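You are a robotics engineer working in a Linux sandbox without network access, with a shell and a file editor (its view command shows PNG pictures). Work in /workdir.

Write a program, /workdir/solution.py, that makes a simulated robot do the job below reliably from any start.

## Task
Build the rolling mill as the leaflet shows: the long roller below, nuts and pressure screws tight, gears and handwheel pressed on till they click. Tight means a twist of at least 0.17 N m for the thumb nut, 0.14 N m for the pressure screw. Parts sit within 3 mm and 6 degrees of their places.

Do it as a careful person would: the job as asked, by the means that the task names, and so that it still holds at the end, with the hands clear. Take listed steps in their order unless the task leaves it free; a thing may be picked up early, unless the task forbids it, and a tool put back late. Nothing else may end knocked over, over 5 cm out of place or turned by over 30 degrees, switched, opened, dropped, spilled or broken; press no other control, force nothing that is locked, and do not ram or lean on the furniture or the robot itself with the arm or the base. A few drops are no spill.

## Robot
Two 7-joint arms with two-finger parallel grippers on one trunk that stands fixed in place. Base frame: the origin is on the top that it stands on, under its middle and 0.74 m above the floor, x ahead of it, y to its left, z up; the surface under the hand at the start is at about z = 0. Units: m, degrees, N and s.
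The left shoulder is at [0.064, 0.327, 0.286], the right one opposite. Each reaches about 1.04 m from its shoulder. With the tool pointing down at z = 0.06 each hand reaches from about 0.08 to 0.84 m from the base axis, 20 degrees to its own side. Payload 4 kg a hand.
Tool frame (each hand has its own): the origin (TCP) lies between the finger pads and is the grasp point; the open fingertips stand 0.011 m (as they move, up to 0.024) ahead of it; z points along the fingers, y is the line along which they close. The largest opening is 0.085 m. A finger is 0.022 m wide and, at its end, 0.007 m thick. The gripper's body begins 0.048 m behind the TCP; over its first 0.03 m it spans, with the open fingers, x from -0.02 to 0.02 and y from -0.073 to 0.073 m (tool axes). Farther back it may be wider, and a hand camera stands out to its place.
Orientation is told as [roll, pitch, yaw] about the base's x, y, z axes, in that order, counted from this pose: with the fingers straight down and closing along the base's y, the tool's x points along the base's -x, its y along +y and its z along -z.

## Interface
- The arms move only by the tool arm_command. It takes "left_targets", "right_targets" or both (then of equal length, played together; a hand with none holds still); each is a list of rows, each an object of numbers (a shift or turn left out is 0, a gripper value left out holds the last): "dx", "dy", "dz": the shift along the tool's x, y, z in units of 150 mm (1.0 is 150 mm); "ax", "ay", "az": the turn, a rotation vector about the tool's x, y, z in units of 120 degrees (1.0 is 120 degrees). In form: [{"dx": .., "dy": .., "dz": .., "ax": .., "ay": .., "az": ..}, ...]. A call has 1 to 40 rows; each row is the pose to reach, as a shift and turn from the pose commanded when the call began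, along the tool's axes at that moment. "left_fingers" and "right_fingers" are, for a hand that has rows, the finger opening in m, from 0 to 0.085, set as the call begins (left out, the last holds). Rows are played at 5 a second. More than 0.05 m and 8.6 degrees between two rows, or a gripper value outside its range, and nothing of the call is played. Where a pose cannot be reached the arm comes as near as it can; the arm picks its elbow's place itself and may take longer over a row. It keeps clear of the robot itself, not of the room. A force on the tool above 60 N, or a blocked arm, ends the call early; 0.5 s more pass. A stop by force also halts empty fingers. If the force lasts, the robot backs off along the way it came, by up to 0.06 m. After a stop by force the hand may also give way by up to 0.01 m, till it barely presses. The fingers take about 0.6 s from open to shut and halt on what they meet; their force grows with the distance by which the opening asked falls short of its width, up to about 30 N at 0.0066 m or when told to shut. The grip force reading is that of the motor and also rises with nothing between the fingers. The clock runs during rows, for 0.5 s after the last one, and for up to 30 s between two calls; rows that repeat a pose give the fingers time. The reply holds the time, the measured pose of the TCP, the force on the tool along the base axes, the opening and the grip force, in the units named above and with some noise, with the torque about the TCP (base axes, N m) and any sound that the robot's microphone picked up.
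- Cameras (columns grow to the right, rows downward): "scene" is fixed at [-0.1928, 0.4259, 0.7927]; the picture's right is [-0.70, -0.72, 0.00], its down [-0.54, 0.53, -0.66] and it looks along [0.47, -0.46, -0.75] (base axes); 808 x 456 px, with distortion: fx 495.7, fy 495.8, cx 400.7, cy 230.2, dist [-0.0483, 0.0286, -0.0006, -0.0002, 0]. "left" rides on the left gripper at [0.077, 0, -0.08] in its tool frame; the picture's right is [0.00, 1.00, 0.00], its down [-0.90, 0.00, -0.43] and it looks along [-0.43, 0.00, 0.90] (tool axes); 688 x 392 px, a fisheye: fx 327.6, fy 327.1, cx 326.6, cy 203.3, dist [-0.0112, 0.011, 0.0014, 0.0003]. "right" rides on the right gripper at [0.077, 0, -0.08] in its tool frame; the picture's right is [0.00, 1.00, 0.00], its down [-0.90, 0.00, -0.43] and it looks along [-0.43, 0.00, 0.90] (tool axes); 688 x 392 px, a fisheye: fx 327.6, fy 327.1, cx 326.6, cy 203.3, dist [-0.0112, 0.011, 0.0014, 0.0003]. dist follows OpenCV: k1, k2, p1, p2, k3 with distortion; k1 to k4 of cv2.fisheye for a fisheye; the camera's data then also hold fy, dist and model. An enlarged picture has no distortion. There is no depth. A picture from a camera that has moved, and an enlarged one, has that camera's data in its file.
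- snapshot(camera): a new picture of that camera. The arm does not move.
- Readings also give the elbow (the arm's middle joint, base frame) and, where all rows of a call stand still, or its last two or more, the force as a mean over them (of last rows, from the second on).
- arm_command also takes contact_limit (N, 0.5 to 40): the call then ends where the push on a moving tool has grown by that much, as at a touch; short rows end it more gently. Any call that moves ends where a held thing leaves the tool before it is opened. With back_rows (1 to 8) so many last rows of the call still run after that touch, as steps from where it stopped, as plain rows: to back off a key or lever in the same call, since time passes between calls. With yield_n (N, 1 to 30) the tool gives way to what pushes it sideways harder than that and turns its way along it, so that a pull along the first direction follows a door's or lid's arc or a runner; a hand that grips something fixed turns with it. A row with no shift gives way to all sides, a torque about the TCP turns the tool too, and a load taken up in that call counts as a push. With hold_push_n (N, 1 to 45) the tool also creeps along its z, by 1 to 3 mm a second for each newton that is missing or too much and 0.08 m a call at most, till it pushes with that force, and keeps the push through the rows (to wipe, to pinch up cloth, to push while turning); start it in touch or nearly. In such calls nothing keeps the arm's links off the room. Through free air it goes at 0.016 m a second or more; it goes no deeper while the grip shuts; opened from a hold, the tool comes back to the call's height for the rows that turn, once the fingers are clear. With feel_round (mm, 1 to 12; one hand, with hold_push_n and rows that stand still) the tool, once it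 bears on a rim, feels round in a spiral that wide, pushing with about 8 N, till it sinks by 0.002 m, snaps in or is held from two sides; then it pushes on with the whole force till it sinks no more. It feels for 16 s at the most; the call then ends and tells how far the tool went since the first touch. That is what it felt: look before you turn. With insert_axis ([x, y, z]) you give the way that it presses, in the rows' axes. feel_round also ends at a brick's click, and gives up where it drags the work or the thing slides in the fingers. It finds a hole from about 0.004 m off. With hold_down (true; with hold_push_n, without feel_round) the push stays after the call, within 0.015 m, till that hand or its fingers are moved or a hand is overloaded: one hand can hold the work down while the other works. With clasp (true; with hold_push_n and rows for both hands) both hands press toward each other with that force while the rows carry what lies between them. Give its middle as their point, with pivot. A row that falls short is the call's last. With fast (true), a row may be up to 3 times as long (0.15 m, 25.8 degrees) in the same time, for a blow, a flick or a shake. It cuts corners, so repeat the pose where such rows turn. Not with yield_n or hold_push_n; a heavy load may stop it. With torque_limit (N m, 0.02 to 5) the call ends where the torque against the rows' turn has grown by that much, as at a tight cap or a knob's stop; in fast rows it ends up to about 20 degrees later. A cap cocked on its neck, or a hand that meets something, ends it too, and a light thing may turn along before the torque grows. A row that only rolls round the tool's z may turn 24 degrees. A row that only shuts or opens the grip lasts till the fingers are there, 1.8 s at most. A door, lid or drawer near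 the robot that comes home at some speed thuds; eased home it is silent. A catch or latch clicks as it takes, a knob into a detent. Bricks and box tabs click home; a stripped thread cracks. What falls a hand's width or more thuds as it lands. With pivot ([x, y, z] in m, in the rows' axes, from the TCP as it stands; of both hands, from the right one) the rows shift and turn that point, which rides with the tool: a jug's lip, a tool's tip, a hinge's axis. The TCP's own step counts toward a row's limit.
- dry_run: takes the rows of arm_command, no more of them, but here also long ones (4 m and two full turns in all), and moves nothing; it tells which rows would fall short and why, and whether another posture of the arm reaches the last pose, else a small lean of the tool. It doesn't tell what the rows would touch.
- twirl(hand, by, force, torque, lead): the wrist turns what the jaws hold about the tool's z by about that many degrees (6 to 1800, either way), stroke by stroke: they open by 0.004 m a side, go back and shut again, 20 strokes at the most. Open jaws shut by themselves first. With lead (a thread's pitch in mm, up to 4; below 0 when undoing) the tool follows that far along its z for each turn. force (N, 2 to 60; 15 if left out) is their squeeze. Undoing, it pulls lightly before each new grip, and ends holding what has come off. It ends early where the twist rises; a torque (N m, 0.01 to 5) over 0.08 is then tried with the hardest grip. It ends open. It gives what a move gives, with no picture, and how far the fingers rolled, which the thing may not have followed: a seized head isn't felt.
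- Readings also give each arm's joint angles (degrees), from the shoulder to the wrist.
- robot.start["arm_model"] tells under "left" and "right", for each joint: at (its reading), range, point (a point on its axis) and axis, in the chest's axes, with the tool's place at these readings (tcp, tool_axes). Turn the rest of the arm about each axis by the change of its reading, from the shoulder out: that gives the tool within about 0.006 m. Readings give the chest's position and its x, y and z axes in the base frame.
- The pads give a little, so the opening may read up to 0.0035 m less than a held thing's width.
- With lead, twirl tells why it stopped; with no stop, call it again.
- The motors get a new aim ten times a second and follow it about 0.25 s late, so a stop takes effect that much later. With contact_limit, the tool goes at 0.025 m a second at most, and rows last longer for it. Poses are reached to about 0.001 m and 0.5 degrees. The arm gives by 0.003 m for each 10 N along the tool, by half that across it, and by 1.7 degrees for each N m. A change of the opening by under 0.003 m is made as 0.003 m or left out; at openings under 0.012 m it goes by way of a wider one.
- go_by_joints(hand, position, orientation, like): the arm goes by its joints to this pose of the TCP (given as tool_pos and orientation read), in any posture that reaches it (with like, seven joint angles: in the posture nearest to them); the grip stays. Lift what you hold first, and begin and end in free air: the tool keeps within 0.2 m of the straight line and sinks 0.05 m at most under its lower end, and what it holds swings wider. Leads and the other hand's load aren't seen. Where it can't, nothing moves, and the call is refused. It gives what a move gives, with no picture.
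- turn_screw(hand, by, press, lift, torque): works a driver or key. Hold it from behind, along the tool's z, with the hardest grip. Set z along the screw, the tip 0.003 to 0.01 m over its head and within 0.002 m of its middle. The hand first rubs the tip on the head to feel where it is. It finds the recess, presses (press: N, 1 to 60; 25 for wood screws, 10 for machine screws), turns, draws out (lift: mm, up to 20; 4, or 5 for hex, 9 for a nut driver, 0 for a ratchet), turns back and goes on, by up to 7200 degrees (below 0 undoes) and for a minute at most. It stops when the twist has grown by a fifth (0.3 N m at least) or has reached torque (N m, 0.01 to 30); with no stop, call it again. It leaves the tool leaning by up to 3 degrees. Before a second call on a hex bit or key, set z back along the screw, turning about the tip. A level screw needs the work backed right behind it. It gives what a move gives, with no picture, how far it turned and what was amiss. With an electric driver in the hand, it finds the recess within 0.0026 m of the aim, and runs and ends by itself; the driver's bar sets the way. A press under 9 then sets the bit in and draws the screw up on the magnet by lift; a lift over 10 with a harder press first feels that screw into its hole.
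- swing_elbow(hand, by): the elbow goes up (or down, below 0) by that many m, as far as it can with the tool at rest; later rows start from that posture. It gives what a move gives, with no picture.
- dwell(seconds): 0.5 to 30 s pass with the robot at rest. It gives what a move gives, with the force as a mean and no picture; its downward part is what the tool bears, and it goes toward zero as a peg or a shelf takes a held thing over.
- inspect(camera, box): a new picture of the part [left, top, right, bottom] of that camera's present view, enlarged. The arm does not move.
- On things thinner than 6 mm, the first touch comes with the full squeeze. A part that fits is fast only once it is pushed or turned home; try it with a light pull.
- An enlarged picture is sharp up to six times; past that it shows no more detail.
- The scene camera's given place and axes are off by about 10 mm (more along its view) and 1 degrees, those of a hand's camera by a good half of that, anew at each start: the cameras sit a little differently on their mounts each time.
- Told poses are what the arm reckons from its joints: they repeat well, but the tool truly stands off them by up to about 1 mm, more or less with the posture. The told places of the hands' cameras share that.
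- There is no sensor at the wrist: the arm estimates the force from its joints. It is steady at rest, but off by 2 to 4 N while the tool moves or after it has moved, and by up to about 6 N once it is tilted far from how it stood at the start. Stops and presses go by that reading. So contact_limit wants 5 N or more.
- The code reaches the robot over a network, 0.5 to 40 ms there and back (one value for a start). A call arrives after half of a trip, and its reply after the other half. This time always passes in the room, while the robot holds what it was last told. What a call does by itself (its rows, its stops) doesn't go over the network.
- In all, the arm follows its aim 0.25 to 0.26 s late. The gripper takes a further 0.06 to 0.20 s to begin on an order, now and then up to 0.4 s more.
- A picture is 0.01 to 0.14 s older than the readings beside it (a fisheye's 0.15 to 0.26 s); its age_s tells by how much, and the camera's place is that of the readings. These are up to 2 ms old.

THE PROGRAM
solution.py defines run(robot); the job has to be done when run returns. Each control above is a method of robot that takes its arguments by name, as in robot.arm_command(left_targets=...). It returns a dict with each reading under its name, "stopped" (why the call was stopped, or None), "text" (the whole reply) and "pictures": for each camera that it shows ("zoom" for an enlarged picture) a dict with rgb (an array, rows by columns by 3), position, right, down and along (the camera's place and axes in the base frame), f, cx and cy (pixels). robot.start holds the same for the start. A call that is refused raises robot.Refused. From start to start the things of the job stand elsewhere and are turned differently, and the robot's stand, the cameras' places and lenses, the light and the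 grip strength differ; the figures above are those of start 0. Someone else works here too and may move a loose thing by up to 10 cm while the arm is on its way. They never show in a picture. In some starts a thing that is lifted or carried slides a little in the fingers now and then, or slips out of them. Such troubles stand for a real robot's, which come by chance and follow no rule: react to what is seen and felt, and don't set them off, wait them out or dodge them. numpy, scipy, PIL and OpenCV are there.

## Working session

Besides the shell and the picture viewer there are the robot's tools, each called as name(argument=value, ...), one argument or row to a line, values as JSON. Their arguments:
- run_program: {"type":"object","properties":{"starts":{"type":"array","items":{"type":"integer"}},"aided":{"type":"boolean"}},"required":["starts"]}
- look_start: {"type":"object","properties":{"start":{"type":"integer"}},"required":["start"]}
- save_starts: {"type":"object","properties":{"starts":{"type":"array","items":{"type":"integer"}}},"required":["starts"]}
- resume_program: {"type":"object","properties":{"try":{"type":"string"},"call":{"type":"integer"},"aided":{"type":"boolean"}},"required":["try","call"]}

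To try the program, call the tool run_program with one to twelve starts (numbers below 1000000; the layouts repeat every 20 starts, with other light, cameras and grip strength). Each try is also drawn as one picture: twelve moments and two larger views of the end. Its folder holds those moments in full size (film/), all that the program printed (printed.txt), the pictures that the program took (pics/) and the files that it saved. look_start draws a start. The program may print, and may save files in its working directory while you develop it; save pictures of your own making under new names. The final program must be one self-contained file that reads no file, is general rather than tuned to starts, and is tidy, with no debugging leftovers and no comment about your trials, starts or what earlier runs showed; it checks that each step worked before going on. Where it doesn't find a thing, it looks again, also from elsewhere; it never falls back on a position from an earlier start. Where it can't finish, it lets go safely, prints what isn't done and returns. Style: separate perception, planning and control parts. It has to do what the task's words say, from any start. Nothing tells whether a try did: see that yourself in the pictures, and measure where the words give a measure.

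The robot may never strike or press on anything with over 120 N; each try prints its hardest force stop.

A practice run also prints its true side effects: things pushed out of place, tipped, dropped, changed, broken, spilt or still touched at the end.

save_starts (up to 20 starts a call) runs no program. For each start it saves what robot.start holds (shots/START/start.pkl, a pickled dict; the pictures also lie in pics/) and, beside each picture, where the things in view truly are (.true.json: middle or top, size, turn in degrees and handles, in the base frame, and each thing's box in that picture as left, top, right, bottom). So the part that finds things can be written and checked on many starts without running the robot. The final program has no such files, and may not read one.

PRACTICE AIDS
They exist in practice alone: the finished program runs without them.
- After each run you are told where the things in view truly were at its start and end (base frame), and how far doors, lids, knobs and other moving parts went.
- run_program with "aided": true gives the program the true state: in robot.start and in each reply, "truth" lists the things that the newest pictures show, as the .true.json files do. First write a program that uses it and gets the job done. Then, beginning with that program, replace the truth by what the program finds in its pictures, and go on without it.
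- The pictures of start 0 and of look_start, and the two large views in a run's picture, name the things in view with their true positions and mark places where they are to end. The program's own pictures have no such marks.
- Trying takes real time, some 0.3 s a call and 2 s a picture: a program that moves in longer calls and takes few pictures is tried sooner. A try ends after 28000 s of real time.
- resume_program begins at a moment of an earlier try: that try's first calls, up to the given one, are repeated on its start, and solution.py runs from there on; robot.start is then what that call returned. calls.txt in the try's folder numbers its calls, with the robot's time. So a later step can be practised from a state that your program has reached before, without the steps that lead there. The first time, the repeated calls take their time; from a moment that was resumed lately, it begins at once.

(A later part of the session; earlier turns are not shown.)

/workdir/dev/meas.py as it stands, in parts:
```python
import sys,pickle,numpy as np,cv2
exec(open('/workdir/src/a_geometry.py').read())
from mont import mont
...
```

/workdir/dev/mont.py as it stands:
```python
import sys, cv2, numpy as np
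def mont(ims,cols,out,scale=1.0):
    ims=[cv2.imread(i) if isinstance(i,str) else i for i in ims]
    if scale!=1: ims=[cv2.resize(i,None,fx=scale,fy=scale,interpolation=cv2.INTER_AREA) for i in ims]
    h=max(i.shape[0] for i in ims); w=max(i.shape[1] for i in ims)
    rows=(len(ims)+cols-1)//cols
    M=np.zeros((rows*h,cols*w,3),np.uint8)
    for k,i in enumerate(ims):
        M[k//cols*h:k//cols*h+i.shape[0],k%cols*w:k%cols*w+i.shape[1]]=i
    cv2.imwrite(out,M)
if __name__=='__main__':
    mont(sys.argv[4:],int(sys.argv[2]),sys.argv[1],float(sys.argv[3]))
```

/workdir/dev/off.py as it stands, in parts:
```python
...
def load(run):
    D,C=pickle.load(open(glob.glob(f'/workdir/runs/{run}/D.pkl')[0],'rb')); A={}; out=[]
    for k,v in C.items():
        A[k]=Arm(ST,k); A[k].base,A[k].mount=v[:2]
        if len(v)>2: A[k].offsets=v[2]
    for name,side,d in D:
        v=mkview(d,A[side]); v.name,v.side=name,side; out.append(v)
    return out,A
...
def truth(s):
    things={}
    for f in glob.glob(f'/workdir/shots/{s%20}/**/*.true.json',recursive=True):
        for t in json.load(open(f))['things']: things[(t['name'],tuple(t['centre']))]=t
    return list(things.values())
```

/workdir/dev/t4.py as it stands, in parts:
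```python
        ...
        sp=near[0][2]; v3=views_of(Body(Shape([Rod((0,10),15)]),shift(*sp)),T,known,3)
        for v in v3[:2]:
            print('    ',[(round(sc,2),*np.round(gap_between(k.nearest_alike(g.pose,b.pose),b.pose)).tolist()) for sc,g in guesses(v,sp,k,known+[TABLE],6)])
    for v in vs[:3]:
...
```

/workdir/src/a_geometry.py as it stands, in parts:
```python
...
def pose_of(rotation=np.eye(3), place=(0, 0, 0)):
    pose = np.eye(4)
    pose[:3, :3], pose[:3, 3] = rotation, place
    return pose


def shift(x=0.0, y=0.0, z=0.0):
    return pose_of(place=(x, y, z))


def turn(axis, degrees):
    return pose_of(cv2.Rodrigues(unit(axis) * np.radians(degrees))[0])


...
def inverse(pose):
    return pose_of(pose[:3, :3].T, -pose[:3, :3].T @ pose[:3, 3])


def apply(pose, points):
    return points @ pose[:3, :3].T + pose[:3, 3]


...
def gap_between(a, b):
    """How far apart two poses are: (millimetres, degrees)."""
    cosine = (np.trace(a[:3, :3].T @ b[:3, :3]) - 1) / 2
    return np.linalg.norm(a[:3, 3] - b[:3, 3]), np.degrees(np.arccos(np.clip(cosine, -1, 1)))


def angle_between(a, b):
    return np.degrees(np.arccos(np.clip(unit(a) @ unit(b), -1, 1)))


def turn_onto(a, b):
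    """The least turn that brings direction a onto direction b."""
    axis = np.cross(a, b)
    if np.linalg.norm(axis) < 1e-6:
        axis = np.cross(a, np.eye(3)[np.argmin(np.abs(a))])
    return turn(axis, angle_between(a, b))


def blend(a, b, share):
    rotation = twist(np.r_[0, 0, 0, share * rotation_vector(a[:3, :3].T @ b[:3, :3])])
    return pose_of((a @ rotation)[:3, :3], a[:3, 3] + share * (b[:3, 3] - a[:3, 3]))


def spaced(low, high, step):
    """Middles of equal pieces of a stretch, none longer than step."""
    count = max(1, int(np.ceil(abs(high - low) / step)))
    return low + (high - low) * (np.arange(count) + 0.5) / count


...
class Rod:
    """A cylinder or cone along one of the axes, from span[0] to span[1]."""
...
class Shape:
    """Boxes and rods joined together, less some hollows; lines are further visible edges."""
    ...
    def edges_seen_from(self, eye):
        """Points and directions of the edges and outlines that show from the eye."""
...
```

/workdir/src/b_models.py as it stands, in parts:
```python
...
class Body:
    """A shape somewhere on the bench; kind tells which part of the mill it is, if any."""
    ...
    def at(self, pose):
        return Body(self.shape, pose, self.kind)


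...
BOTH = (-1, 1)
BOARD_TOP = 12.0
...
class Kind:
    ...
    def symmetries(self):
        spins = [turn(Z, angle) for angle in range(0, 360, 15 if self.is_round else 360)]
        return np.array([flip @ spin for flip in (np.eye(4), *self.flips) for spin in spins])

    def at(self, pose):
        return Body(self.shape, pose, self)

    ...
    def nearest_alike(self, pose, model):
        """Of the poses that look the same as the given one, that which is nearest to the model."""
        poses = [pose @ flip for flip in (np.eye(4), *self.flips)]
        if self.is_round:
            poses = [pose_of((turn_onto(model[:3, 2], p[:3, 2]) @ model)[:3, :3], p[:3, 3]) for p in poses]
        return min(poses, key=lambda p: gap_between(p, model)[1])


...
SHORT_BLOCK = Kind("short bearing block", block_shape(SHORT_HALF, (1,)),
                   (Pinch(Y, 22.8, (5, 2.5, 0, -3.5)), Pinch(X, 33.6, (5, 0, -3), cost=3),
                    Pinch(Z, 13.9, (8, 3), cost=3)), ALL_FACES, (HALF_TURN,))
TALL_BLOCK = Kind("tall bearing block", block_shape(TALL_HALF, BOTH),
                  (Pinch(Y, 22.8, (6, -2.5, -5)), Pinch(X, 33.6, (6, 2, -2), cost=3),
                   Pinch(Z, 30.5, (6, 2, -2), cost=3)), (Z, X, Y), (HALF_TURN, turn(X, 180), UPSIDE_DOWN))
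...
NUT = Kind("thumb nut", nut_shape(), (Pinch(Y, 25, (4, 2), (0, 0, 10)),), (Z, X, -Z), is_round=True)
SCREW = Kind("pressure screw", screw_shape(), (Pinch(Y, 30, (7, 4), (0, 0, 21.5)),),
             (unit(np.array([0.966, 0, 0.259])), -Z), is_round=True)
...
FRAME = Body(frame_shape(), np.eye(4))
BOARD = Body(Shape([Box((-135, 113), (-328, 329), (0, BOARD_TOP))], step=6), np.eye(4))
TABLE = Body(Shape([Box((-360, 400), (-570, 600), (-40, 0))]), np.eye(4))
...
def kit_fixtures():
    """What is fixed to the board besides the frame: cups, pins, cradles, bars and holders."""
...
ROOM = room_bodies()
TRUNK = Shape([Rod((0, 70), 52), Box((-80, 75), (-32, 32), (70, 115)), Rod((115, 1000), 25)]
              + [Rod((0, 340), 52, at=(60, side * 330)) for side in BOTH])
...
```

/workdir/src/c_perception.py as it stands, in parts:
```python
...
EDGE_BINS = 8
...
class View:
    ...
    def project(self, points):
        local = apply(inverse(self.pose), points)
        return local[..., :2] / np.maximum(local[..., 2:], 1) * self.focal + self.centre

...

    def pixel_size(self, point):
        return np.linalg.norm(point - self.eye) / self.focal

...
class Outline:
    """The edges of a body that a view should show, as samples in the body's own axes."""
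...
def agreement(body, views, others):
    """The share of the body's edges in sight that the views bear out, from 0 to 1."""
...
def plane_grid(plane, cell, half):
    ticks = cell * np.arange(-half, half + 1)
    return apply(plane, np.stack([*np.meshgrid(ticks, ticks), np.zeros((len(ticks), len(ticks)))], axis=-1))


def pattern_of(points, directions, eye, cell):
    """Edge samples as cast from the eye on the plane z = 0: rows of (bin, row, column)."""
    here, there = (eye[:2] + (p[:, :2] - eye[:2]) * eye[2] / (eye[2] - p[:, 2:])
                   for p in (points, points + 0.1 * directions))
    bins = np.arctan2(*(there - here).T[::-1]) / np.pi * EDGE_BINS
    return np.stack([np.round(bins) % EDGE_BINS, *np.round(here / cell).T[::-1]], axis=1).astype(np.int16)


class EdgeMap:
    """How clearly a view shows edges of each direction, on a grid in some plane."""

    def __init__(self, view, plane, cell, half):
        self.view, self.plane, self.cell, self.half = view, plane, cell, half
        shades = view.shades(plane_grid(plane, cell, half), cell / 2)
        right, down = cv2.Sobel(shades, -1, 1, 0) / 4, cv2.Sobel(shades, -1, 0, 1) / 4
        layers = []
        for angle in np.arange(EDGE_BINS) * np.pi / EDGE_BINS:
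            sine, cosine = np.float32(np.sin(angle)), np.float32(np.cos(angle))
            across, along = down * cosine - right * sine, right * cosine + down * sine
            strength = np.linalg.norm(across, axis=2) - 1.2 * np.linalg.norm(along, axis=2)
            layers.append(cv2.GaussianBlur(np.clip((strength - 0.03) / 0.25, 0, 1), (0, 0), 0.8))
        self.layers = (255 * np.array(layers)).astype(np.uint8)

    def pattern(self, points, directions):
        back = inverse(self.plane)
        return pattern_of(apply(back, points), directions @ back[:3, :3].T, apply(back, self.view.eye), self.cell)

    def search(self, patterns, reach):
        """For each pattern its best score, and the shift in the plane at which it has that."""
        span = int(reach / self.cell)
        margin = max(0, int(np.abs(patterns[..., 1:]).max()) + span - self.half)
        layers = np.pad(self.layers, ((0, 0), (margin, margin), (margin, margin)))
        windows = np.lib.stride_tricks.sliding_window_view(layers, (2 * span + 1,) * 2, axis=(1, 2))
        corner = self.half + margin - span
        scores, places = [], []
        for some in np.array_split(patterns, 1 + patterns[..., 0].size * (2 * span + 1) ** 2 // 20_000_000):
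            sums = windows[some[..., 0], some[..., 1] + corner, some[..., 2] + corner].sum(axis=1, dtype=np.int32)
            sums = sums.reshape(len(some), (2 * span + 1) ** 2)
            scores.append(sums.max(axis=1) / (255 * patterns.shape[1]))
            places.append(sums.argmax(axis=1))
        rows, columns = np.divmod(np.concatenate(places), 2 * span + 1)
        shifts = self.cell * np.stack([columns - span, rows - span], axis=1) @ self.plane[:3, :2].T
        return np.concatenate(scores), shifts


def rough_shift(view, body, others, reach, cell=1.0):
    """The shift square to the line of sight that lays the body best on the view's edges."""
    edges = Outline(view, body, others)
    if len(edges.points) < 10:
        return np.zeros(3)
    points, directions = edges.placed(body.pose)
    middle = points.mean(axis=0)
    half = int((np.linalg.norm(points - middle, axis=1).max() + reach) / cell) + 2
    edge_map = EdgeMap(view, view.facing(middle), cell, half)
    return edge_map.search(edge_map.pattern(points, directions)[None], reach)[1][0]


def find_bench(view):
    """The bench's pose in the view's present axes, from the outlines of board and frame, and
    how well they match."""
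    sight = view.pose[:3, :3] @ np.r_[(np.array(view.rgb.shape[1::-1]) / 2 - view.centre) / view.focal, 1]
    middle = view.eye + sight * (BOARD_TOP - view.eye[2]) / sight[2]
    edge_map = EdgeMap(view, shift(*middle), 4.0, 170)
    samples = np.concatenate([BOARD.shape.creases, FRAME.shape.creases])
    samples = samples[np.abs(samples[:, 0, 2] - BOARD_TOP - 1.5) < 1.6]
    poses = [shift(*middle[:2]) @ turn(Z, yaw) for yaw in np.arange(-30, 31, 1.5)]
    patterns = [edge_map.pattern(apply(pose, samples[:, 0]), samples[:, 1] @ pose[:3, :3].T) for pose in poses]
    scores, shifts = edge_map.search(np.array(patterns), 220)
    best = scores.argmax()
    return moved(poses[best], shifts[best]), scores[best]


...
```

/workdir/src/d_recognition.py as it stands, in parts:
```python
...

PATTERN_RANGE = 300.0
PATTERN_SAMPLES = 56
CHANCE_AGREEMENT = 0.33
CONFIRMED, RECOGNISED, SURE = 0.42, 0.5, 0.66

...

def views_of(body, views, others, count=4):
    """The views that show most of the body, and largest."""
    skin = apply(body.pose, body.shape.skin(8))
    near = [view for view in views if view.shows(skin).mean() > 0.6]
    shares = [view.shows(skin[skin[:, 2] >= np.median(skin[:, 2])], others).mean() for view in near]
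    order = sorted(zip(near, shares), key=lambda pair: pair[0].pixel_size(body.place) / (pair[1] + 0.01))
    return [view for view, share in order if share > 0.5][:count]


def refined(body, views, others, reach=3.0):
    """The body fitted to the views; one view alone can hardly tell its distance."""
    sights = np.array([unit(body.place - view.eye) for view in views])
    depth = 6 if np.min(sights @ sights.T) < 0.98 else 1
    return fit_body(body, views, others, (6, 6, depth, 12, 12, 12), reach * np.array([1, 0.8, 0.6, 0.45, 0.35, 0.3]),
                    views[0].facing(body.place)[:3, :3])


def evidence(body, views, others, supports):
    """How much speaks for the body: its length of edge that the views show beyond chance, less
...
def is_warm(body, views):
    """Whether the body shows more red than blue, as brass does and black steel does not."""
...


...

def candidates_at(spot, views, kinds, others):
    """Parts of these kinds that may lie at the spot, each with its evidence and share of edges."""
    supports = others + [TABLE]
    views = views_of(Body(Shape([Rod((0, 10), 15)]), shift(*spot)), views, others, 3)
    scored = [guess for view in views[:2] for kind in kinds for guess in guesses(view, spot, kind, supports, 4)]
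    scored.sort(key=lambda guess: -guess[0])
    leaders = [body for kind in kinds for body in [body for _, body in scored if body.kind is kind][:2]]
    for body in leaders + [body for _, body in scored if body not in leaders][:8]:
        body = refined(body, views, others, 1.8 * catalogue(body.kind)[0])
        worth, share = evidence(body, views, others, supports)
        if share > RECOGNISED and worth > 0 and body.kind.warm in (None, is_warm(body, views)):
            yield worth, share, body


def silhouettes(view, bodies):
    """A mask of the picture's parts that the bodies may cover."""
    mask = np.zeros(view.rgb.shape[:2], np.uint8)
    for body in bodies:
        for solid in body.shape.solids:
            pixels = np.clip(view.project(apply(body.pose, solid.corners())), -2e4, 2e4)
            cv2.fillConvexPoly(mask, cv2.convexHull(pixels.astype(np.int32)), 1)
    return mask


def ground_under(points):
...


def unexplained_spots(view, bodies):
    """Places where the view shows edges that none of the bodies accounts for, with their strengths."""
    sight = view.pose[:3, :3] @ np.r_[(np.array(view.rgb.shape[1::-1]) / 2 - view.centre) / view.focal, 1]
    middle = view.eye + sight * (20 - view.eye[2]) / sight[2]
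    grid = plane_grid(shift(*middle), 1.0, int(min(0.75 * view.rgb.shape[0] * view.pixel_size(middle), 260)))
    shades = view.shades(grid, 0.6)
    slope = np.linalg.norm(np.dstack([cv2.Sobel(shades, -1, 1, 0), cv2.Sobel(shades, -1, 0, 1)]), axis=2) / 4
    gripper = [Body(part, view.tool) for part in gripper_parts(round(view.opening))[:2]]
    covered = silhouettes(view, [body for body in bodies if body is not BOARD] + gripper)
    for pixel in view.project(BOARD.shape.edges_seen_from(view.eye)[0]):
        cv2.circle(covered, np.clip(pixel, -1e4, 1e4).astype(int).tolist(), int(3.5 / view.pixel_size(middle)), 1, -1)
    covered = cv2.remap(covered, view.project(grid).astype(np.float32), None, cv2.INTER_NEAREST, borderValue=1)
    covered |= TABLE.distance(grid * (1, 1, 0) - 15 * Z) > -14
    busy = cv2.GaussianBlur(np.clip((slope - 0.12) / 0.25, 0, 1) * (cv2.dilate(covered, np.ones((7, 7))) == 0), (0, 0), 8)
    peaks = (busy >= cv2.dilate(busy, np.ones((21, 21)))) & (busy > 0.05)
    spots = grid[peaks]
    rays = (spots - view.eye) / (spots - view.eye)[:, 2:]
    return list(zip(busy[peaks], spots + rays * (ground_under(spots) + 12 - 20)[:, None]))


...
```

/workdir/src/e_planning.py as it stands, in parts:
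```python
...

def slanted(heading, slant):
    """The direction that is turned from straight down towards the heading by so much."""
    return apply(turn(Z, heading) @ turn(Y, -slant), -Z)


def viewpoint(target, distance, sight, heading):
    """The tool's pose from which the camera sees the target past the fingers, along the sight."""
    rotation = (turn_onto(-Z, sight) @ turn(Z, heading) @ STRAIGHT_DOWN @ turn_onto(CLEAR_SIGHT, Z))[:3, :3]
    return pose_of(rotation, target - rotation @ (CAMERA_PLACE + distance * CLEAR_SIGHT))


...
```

View /tmp/a.png

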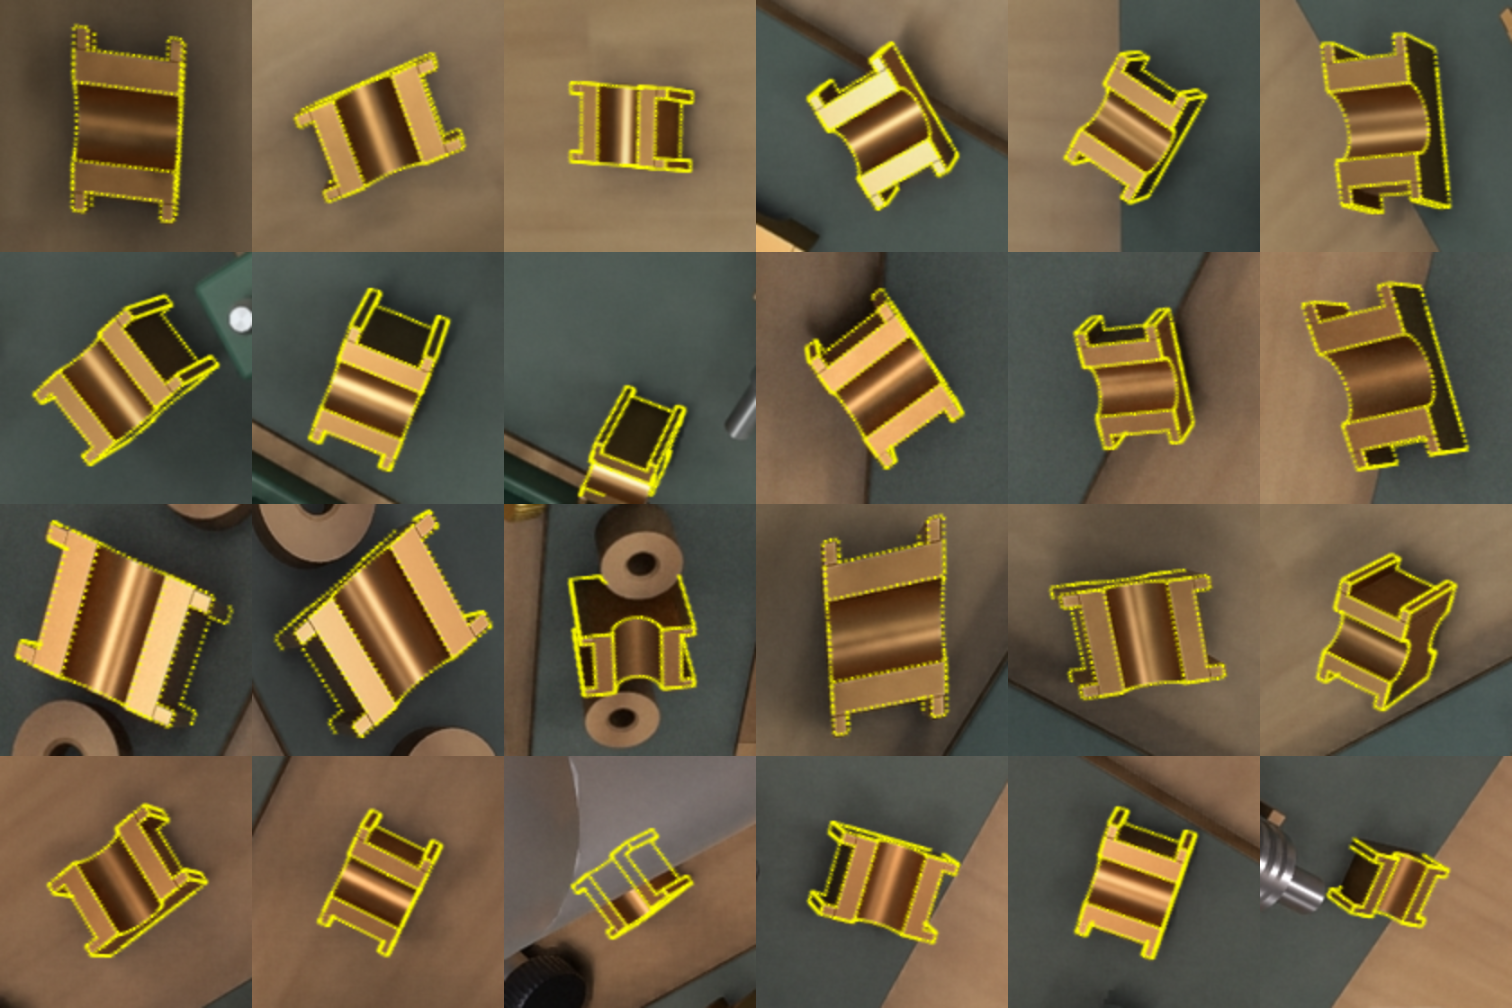

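```bash
cd /workdir; python - <<'EOF'
p='src/c_perception.py'; s=open(p).read()
i=s.index('def pattern_of('); j=s.index('def rough_shift(')
s=s[:i]+'''class EdgeMap:
    """How clearly a view shows edges of each direction, on a grid in some plane."""

    def __init__(self, view, plane, cell, half):
        self.view, self.plane, self.cell, self.half = view, plane, cell, half
        shades = view.shades(plane_grid(plane, cell, half), cell / 2)
        right, down = cv2.Sobel(shades, -1, 1, 0) / 4, cv2.Sobel(shades, -1, 0, 1) / 4
        layers = []
        for angle in np.arange(EDGE_BINS) * np.pi / EDGE_BINS:
            sine, cosine = np.float32(np.sin(angle)), np.float32(np.cos(angle))
            across = np.linalg.norm(down * cosine - right * sine, axis=2)
            along = np.linalg.norm(right * cosine + down * sine, axis=2)
            beside = [cv2.warpAffine(across, np.array([[1, 0, -side * sine], [0, 1, side * cosine]]), across.shape)
                      for side in BOTH]
            crests = np.clip((across - 1.2 * along - 0.03) / 0.2, 0, 1) * (across >= np.maximum(*beside))
            layers.append(np.minimum(2.5 * cv2.GaussianBlur(crests, (0, 0), 1.0), 1))
        self.layers = (255 * np.array(layers)).astype(np.uint8)

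    def patterns(self, points, directions):
        """Edge samples as the eye casts them on the grid: (direction's bin, row, column)."""
        back = inverse(self.plane)
        eye = apply(back, self.view.eye)
        here, there = (eye[:2] + (p[..., :2] - eye[:2]) * eye[2] / (eye[2] - p[..., 2:])
                       for p in (apply(back, points), apply(back, points + 0.1 * directions)))
        bins = np.round(np.arctan2(*np.moveaxis(there - here, -1, 0)[::-1]) / np.pi * EDGE_BINS) % EDGE_BINS
        return np.concatenate([bins[..., None], np.round(here[..., ::-1] / self.cell)], axis=-1).astype(int)

    def scores(self, points, directions, span):
        """How well each row of samples matches, for all shifts by up to span cells."""
        patterns = self.patterns(points, directions)
        margin = max(0, np.abs(patterns[..., 1:]).max() + span - self.half)
        layers = np.pad(self.layers, ((0, 0), (margin, margin), (margin, margin)))
        windows = np.lib.stride_tricks.sliding_window_view(layers, (2 * span + 1,) * 2, axis=(1, 2))
        bins, rows, columns = (patterns + np.array([0, 1, 1]) * (self.half + margin - span)).T
        sums = np.zeros((len(patterns), 2 * span + 1, 2 * span + 1), np.int32)
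        for sample in zip(bins, rows, columns):
            sums += windows[sample]
        return sums.astype(np.float32) / (255 * len(bins))

    def best(self, scores):
        """For each table of scores the highest, and the shift at which it has that."""
        span, flat = scores.shape[1] // 2, scores.reshape(len(scores), -1)
        rows, columns = np.divmod(flat.argmax(axis=1), 2 * span + 1)
        return flat.max(axis=1), self.cell * np.c_[columns - span, rows - span] @ self.plane[:3, :2].T


'''+s[j:]
s=s.replace("    return edge_map.search(edge_map.pattern(points, directions)[None], reach)[1][0]","    return edge_map.best(edge_map.scores(points[None], directions[None], int(reach / cell)))[1][0]")
s=s.replace('''    patterns = [edge_map.pattern(apply(pose, samples[:, 0]), samples[:, 1] @ pose[:3, :3].T) for pose in poses]
    scores, shifts = edge_map.search(np.array(patterns), 220)
''','''    points = np.array([apply(pose, samples[:, 0]) for pose in poses])
    directions = np.array([samples[:, 1] @ pose[:3, :3].T for pose in poses])
    scores, shifts = edge_map.best(edge_map.scores(points, directions, 55))
''')
s=s.replace('''    sight = view.pose[:3, :3] @ np.r_[(np.array(view.rgb.shape[1::-1]) / 2 - view.centre) / view.focal, 1]
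    middle = view.eye + sight * (BOARD_TOP - view.eye[2]) / sight[2]
''','''    middle = view.middle_at(BOARD_TOP)
''')
s=s.replace('''    def pixel_size(self, point):''','''    def middle_at(self, height):
        """The point at that height which the picture has in its middle."""
        sight = self.pose[:3, :3] @ np.r_[(np.array(self.rgb.shape[1::-1]) / 2 - self.centre) / self.focal, 1]
        return self.eye + sight * (height - self.eye[2]) / sight[2]

    def pixel_size(self, point):''')
open(p,'w').write(s)

p='src/d_recognition.py'; s=open(p).read()
i=s.index('PATTERN_RANGE = '); j=s.index('def views_of(')
s=s[:i]+'''PATTERN_SAMPLES = 48
CHANCE_AGREEMENT = 0.33
CONFIRMED, RECOGNISED, SURE = 0.42, 0.5, 0.66


def all_directions(count):
    heights, angles = spaced(-1, 1, 2 / count), np.arange(count) * np.pi * (3 - np.sqrt(5))
    return np.c_[np.sqrt(1 - heights ** 2)[:, None] * np.c_[np.cos(angles), np.sin(angles)], heights]


class Catalogue:
    """All the ways in which a part can lie, and the edges that it shows to each side."""

    def __init__(self, kind):
        self.kind, shape = kind, kind.shape
        self.middle = (shape.low + shape.high) / 2
        self.cell = max(1.2, np.linalg.norm(shape.corners - self.middle, axis=1).max() / 16)
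        self.sides, faces = all_directions(300), []
        for side in self.sides:
            samples = np.array(shape.edges_seen_from(self.middle + 300 * side))
            faces.append(samples[:, np.linspace(0, samples.shape[1] - 1, PATTERN_SAMPLES).astype(int)])
        self.points, self.directions = np.swapaxes(faces, 0, 1)
        self.rotations = np.array([(turn(Z, yaw) @ turn_onto(up, Z))[:3, :3]
                                   for up in self.ups() for yaw in range(0, 360, 10)])
        self.heights = np.max(self.rotations[:, 2] @ (self.middle - shape.corners).T, axis=1)

    def ups(self):
        """Directions, in the part's axes, that differ in what is on top."""
        if self.kind.is_round:
            ups = np.array([slanted(0, 180 - slope) for slope in range(0, 91 if self.kind.flips else 181, 12)])
        else:
            ups = all_directions(240)
            ups = ups[np.argmax(ups @ self.kind.symmetries[:, :3, :3] @ np.array([0.01, 1, 1]), axis=0) == 0]
        return np.vstack([self.kind.rests, ups])

    def guesses(self, spot, views, count):
        """The likeliest such parts near the spot, each with its score."""
        places = np.c_[np.tile(spot[:2], (len(self.heights), 1)), ground_under(spot) + self.heights]
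        lifts, totals = np.arange(-12, 19, 2.5 * self.cell), 0
        for view in views:
            edge_map = EdgeMap(view, shift(*spot), self.cell, 42)
            sides = np.argmax((view.eye - spot) @ self.rotations @ self.sides.T, axis=1)
            points, directions = (samples[sides] @ self.rotations.transpose(0, 2, 1)
                                  for samples in (self.points - self.middle, self.directions))
            scores = edge_map.scores(points + places[:, None], directions, 13)
            parallax = np.round(lifts[:, None] * (view.eye - spot)[1::-1] / (view.eye - spot)[2] / self.cell)
            corners = np.clip(4 - parallax, 0, 8).astype(int)
            totals = totals + np.concatenate([scores[:, r:r + 19, c:c + 19] for r, c in corners])
        scores, shifts = edge_map.best(totals / len(views))
        found = []
        for k in np.argsort(-scores)[:150]:
            lift, attitude = divmod(k, len(places))
            place = places[attitude] + shifts[k] + lifts[lift] * Z
            pose = pose_of(self.rotations[attitude], place) @ shift(*-self.middle)
            gaps = [gap_between(self.kind.nearest_alike(pose, other.pose), other.pose) for _, other in found]
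            if all(distance > 5 * self.cell or angle > 25 for distance, angle in gaps):
                found.append((scores[k], self.kind.at(pose)))
            if len(found) == count:
                break
        return found


catalogue = lru_cache(maxsize=None)(Catalogue)


'''+s[j:]
i=s.index('def candidates_at('); j=s.index('def silhouettes(')
s=s[:i]+'''def candidates_at(spot, views, kinds, others):
    """Parts of these kinds that may lie at the spot, each with its evidence and share of edges."""
    views = views_of(Body(Shape([Rod((0, 10), 20)]), shift(*spot)), views, others, 3)
    guesses = [guess for kind in kinds if views for guess in catalogue(kind).guesses(spot, views, 3)]
    for score, body in guesses:
        if score > LIKELY:
            body = refined(body, views, others, 1.8 * catalogue(body.kind).cell)
            worth, share = evidence(body, views, others, others + [TABLE])
            if share > RECOGNISED and worth > 0 and body.kind.warm in (None, is_warm(body, views)):
                yield worth, share, body


'''+s[j:]
s=s.replace("CONFIRMED, RECOGNISED, SURE = 0.42, 0.5, 0.66","LIKELY, CONFIRMED, RECOGNISED, SURE = 0.35, 0.42, 0.5, 0.66")
s=s.replace('''    sight = view.pose[:3, :3] @ np.r_[(np.array(view.rgb.shape[1::-1]) / 2 - view.centre) / view.focal, 1]
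    middle = view.eye + sight * (20 - view.eye[2]) / sight[2]
''','''    middle = view.middle_at(20)
''')
open(p,'w').write(s)
# slanted belongs to geometry
p='src/e_planning.py'; s=open(p).read()
i=s.index('def slanted('); j=s.index('def viewpoint(')
sl=s[i:j]; open(p,'w').write(s[:i]+s[j:])
p='src/a_geometry.py'; s=open(p).read()
s=s.replace('def blend(',sl+'def blend('); open(p,'w').write(s)
p='dev/t4.py'; s=open(p).read()
s=s.replace("        for v in v3[:2]:\n","        for v in v3[:1]:\n").replace("guesses(v,sp,k,known+[TABLE],6)","catalogue(k).guesses(sp,v3,4)").replace("round(sc,2)","round(float(sc),2)")
open(p,'w').write(s)
EOF
cd dev; time python t4.py | sed 's/np.float[0-9]*//g' | grep '^   '
```

```text
     [(0.54, 1.0, 14.0), (0.54, 10.0, 125.0), (0.53, 2.0, 139.0), (0.53, 2.0, 49.0)]
     [(0.65, 1.0, 1.0), (0.59, 6.0, 1.0), (0.55, 2.0, 180.0), (0.51, 5.0, 102.0)]
     [(0.59, 0.0, 1.0), (0.51, 17.0, 1.0), (0.5, 11.0, 5.0), (0.5, 13.0, 1.0)]
     [(0.68, 2.0, 2.0), (0.58, 1.0, 175.0), (0.53, 8.0, 169.0), (0.51, 3.0, 33.0)]
     [(0.66, 2.0, 6.0), (0.61, 10.0, 6.0), (0.59, 7.0, 6.0), (0.59, 18.0, 6.0)]
     [(0.63, 1.0, 2.0), (0.57, 7.0, 2.0), (0.56, 15.0, 2.0), (0.55, 9.0, 2.0)]
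     [(0.54, 1.0, 7.0), (0.49, 6.0, 112.0), (0.47, 2.0, 173.0), (0.47, 3.0, 25.0)]
     [(0.57, 0.0, 5.0), (0.56, 0.0, 175.0), (0.51, 5.0, 33.0), (0.51, 12.0, 2.0)]
real	0m11.977s
user	0m13.832s
sys	0m0.721s
```

```bash
cd /workdir/dev; export OMP_NUM_THREADS=1; (python t3.py /tmp/a.png 0 1 2 4 5 > /tmp/o1 2>&1 & python t3.py /tmp/b.png 7 9 12 14 17 > /tmp/o2 2>&1; wait); cat /tmp/o1 /tmp/o2
```

```text
0 ta n4 0.86 e0.6 a0 | sh n4 0.87 e0.8 a0 | ta n3 0.85 e0.9 a0 | sh n4 0.85 e0.9 a0 | sh n4 0.86 e0.9 a0 | sh n3 0.87 e0.9 a0 | pr n4 0.75 e1.5 a0 | pr n4 0.63 e0.9 a0 | th n4 0.68 e1.4 a4 | th n4 0.58 e1.2 a3
0 missed [] 18 s
1 ta n4 0.80 e1.3 a0 | sh n4 0.85 e1.0 a0 | sh n4 0.86 e1.1 a0 | sh n4 0.76 e1.5 a0 | sh n4 0.81 e0.7 a0 | ta n4 0.83 e1.3 a0 | pr n4 0.70 e1.0 a1 | pr n4 0.64 e0.6 a0 | th n4 0.74 e1.3 a0 | th n4 0.63 e1.6 a1
1 missed [] 18 s
2 sh n4 0.85 e0.4 a0 | ta n4 0.82 e1.2 a0 | sh n4 0.82 e1.1 a0 | ta n4 0.82 e0.5 a0 | sh n4 0.78 e1.6 a0 | sh n4 0.80 e1.4 a0 | pr n4 0.73 e1.7 a0 | pr n4 0.73 e0.9 a1 | th n4 0.72 e0.7 a1 | BAD th n4 0.56 e8.3 a12
2 missed [('thumb nut', [0.182, 0.0, 0.012], 70)] 15 s
4 ta n2 0.85 e0.3 a0 | sh n4 0.85 e0.2 a1 | sh n4 0.84 e0.6 a0 | sh n4 0.80 e0.3 a1 | sh n4 0.78 e0.4 a1 | pr n4 0.72 e0.7 a1 | pr n4 0.78 e1.0 a1 | ta n4 0.72 e0.5 a0 | th n4 0.71 e0.8 a1 | th n4 0.63 e0.7 a0
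4 missed [] 18 s
5 sh n4 0.76 e1.0 a0 | sh n3 0.86 e0.9 a0 | ta n3 0.81 e1.1 a0 | sh n4 0.80 e0.8 a0 | sh n4 0.80 e0.8 a0 | ta n4 0.76 e0.6 a0 | pr n4 0.66 e1.9 a0 | th n4 0.67 e1.3 a1 | th n4 0.67 e0.3 a1 | pr n4 0.59 e3.5 a7
5 missed [] 30 s
7 sh n4 0.86 e1.3 a0 | ta n4 0.79 e1.4 a0 | sh n4 0.84 e1.6 a0 | sh n4 0.83 e1.9 a0 | sh n4 0.84 e1.9 a0 | ta n4 0.83 e2.0 a0 | pr n4 0.68 e1.5 a0 | pr n4 0.63 e1.9 a0 | th n4 0.63 e1.7 a0 | th n4 0.63 e0.8 a0
7 missed [] 25 s
9 sh n4 0.78 e0.4 a0 | ta n4 0.77 e0.7 a0 | ta n4 0.69 e0.7 a0 | sh n4 0.76 e1.2 a1 | sh n4 0.76 e0.8 a1 | sh n3 0.74 e0.3 a0 | pr n4 0.68 e1.2 a1 | pr n4 0.67 e0.4 a1 | th n4 0.66 e0.3 a3 | th n4 0.61 e0.6 a0
9 missed [] 15 s
12 ta n4 0.81 e0.4 a0 | sh n3 0.90 e0.7 a1 | sh n4 0.83 e0.4 a0 | sh n4 0.80 e0.9 a1 | sh n4 0.79 e0.4 a1 | ta n4 0.81 e0.7 a1 | pr n4 0.70 e1.0 a2 | pr n4 0.66 e2.6 a0 | th n4 0.70 e1.0 a2 | th n4 0.67 e0.8 a2
12 missed [] 17 s
14 ta n4 0.93 e1.2 a0 | sh n3 0.86 e1.1 a0 | sh n4 0.86 e0.8 a1 | sh n4 0.84 e0.7 a0 | sh n4 0.80 e0.9 a0 | ta n4 0.64 e1.2 a0 | pr n4 0.70 e1.8 a0 | pr n4 0.61 e1.8 a2 | th n4 0.64 e1.5 a5 | th n4 0.57 e1.8 a7
14 missed [] 21 s
17 sh n4 0.79 e0.5 a0 | sh n4 0.82 e0.4 a1 | ta n4 0.81 e0.4 a0 | ta n4 0.77 e0.7 a1 | pr n3 0.73 e1.0 a0 | pr n4 0.74 e0.7 a0 | th n4 0.69 e0.9 a1 | th n3 0.69 e0.8 a5 | BAD sh n4 0.55 e192.8 a83 | BAD sh n4 0.50 e218.1 a89
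17 missed [('short bearing block', [0.182, 0.034, 0.016], 30), ('short bearing block', [0.292, 0.172, 0.019], 180)] 30 s
```

```bash
cd /workdir/dev; cat > t5.py <<'EOF'
from off import *
cases=[(2,NUT,[182,0,12]),(17,SHORT_BLOCK,[182,34,16]),(17,SHORT_BLOCK,[292,172,19]),(0,NUT,[242,147,20]),(5,SCREW,[195,-116,20]),(12,SCREW,[246,-40,23])]
ims=[]
for s,k,c in cases:
    V,A=load(f'014_start{s}'); T=[v for v in V if v.name=='tile']
    known=[FRAME,BOARD]+kit_fixtures(); c=apply(A['left'].base,np.array(c,float))
    spots=[sp for v in T for sp in unexplained_spots(v,known+[Body(TRUNK,A['left'].base)]+ROOM)]
    print(s,k.name,sorted([(round(float(w),2),round(np.linalg.norm(p-c))) for w,p in spots if np.linalg.norm(p-c)<25],key=lambda x:-x[0])[:5])
    C=sorted(candidates_at(c,T,[k],known),key=lambda x:-x[0]); print('   ',[(round(float(w),1),round(float(sh),2),round(angle_between(b.pose[:3,2],Z)),round(np.linalg.norm(apply(b.pose,catalogue(k).middle)-c))) for w,sh,b in C])
    b=C[0][2] if C else k.at(shift(*c)); vs=views_of(b,T,known)
    for v in vs[:3]:
        u=np.clip(v.project(c).astype(int),62,626); 
        big=cv2.resize(v.rgb[u[1]-62:u[1]+62,u[0]-62:u[0]+62,::-1],None,fx=4,fy=4,interpolation=cv2.INTER_CUBIC)
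        o=Outline(v,b,known)
        for q in (v.project(apply(b.pose,o.points))-u+62+.5)*4-.5: cv2.circle(big,tuple(int(a) for a in q*16),18,(0,255,255),-1,cv2.LINE_AA,4)
        ims.append(big)
mont(ims,6,'/tmp/a.png',.6)
EOF
python t5.py
```

```text
2 thumb nut [(0.31, 8), (0.29, 9), (0.24, 5)]
    [(3.0, 0.54, 85, 11), (2.5, 0.53, 107, 5)]
17 short bearing block [(0.48, 17), (0.43, 14), (0.35, 14), (0.18, 21), (0.14, 24)]
    [(9.7, 0.83, 29, 1), (1.5, 0.5, 146, 3)]
17 short bearing block [(0.48, 17), (0.44, 15), (0.42, 16), (0.42, 16)]
    [(9.5, 0.84, 179, 0), (6.2, 0.65, 1, 1), (4.2, 0.71, 176, 4)]
0 thumb nut [(0.54, 9), (0.48, 10), (0.47, 10), (0.45, 8), (0.44, 7)]
    [(3.9, 0.59, 3, 1), (3.5, 0.56, 5, 1), (3.3, 0.56, 7, 1)]
5 pressure screw [(0.5, 23), (0.5, 22), (0.39, 19), (0.38, 11), (0.38, 18)]
    []
12 pressure screw [(0.68, 8), (0.68, 11), (0.63, 5), (0.51, 11), (0.46, 18)]
    [(5.7, 0.67, 75, 1)]
```

View /tmp/a.png

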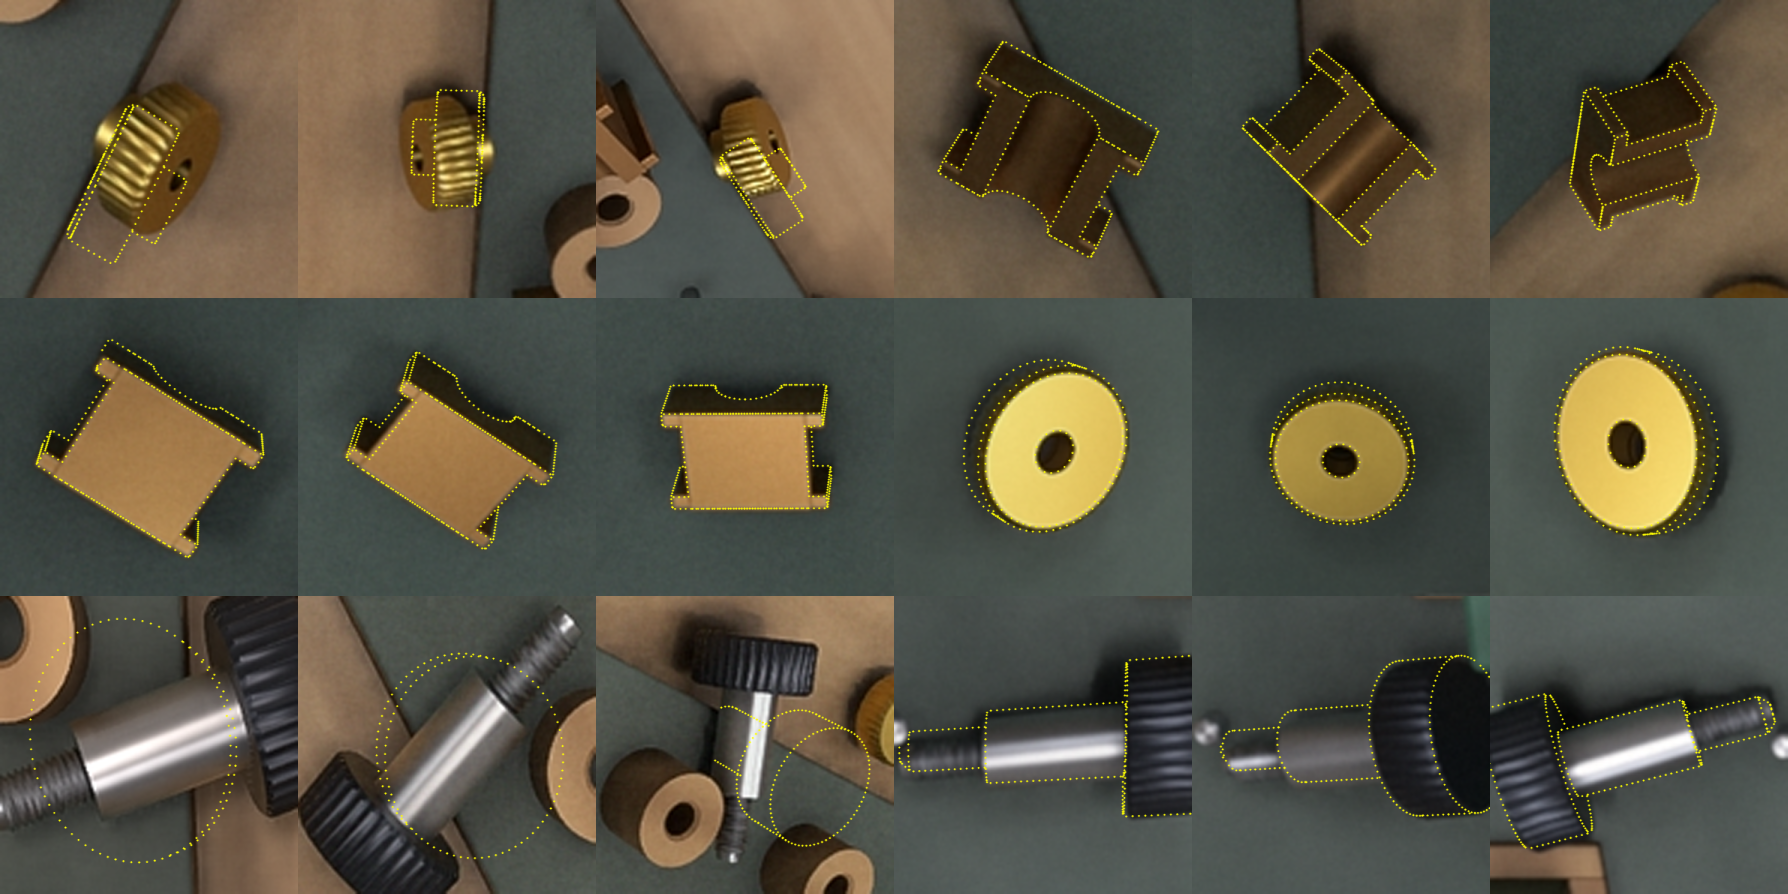

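```bash
cd /workdir/dev; cat > mkgt.py <<'EOF'
from off import *
K={k.name:k for k in (SHORT_BLOCK,TALL_BLOCK,NUT,SCREW)}; G={}
for s in map(int,sys.argv[2:]):
    V,A=load(f'014_start{s}'); T=[v for v in V if v.name=='tile']; known=[FRAME,BOARD]+kit_fixtures(); G[s]=[]
    for t in truth(s):
        if t['name'] not in K: continue
        k=K[t['name']]; c=apply(A['left'].base,np.array(t['centre'])*1e3); mid=(k.shape.low+k.shape.high)/2
        vs=views_of(k.at(shift(*c-mid)),T,known); C=[]
        for az in ((0,) if t['tilt'] in (0,180) else (0,90,180,270) if not k.is_round else (0,)):
          for yaw in ([t['yaw']+90*i for i in range(4 if k is not NUT or t['tilt'] else 1)] if k.is_round or t['tilt'] in (0,180) else range(0,360,20)):
            b=k.at(shift(*c)@turn(Z,yaw)@turn(Y,t['tilt'])@turn(Z,az)@shift(*-mid)); C.append((agreement(b,vs[:2],known),b))
        C=[refined(b,vs,known) for _,b in sorted(C,key=lambda x:-x[0])[:4]]; b=max(C,key=lambda b:agreement(b,vs,known))
        sh=agreement(b,vs,known); G[s].append((k.name,b.pose))
        if sh<0.62 or abs(angle_between(b.pose[:3,2],Z)-t['tilt'])>5: print(s,k.name,round(sh,2),round(angle_between(b.pose[:3,2],Z)),t['tilt'])
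pickle.dump(G,open(sys.argv[1],'wb'))
EOF
export OMP_NUM_THREADS=1; (python mkgt.py g1.pkl 0 1 2 4 5 & python mkgt.py g2.pkl 7 9 12 14 17; wait)
cat > t6.py <<'EOF'
from off import *
G={**pickle.load(open('g1.pkl','rb')),**pickle.load(open('g2.pkl','rb'))}; ims=[]
for s,idx,k in ((2,None,NUT),(12,None,NUT),(5,None,SCREW)):
    V,A=load(f'014_start{s}'); known=[FRAME,BOARD]+kit_fixtures()
    for n,p in G[s]:
        if n!=k.name or angle_between(p[:3,2],Z)<(10 if k is NUT else 90): continue
        b=k.at(p); vs=views_of(b,[v for v in V if v.name!='bench'],known)
        for v in vs[:4]:
            h=int((22 if k is NUT else 36)/v.pixel_size(b.place)); u=np.clip(v.project(apply(p,catalogue(k).middle)).astype(int),h,688-h); z=220/h
            big=cv2.resize(v.rgb[u[1]-h:u[1]+h,u[0]-h:u[0]+h,::-1],(440,440),interpolation=cv2.INTER_CUBIC)
            for q in (v.project(apply(b.pose,Outline(v,b,known).points))-u+h+.5)*z-.5: cv2.circle(big,tuple(int(a) for a in q*16),18,(255,255,0),-1,cv2.LINE_AA,4)
            ims.append(big)
mont(ims,4,'/tmp/a.png',.85)
EOF
python t6.py
```

```text
0 thumb nut 0.57 5 0
0 pressure screw 0.28 105 104
1 pressure screw 0.26 76 75
2 thumb nut 0.48 77 70
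4 pressure screw 0.26 71 75
9 thumb nut 0.62 0 0
14 thumb nut 0.58 3 0
14 pressure screw 0.25 71 75
14 thumb nut 0.63 6 0
17 thumb nut 0.68 5 0
```

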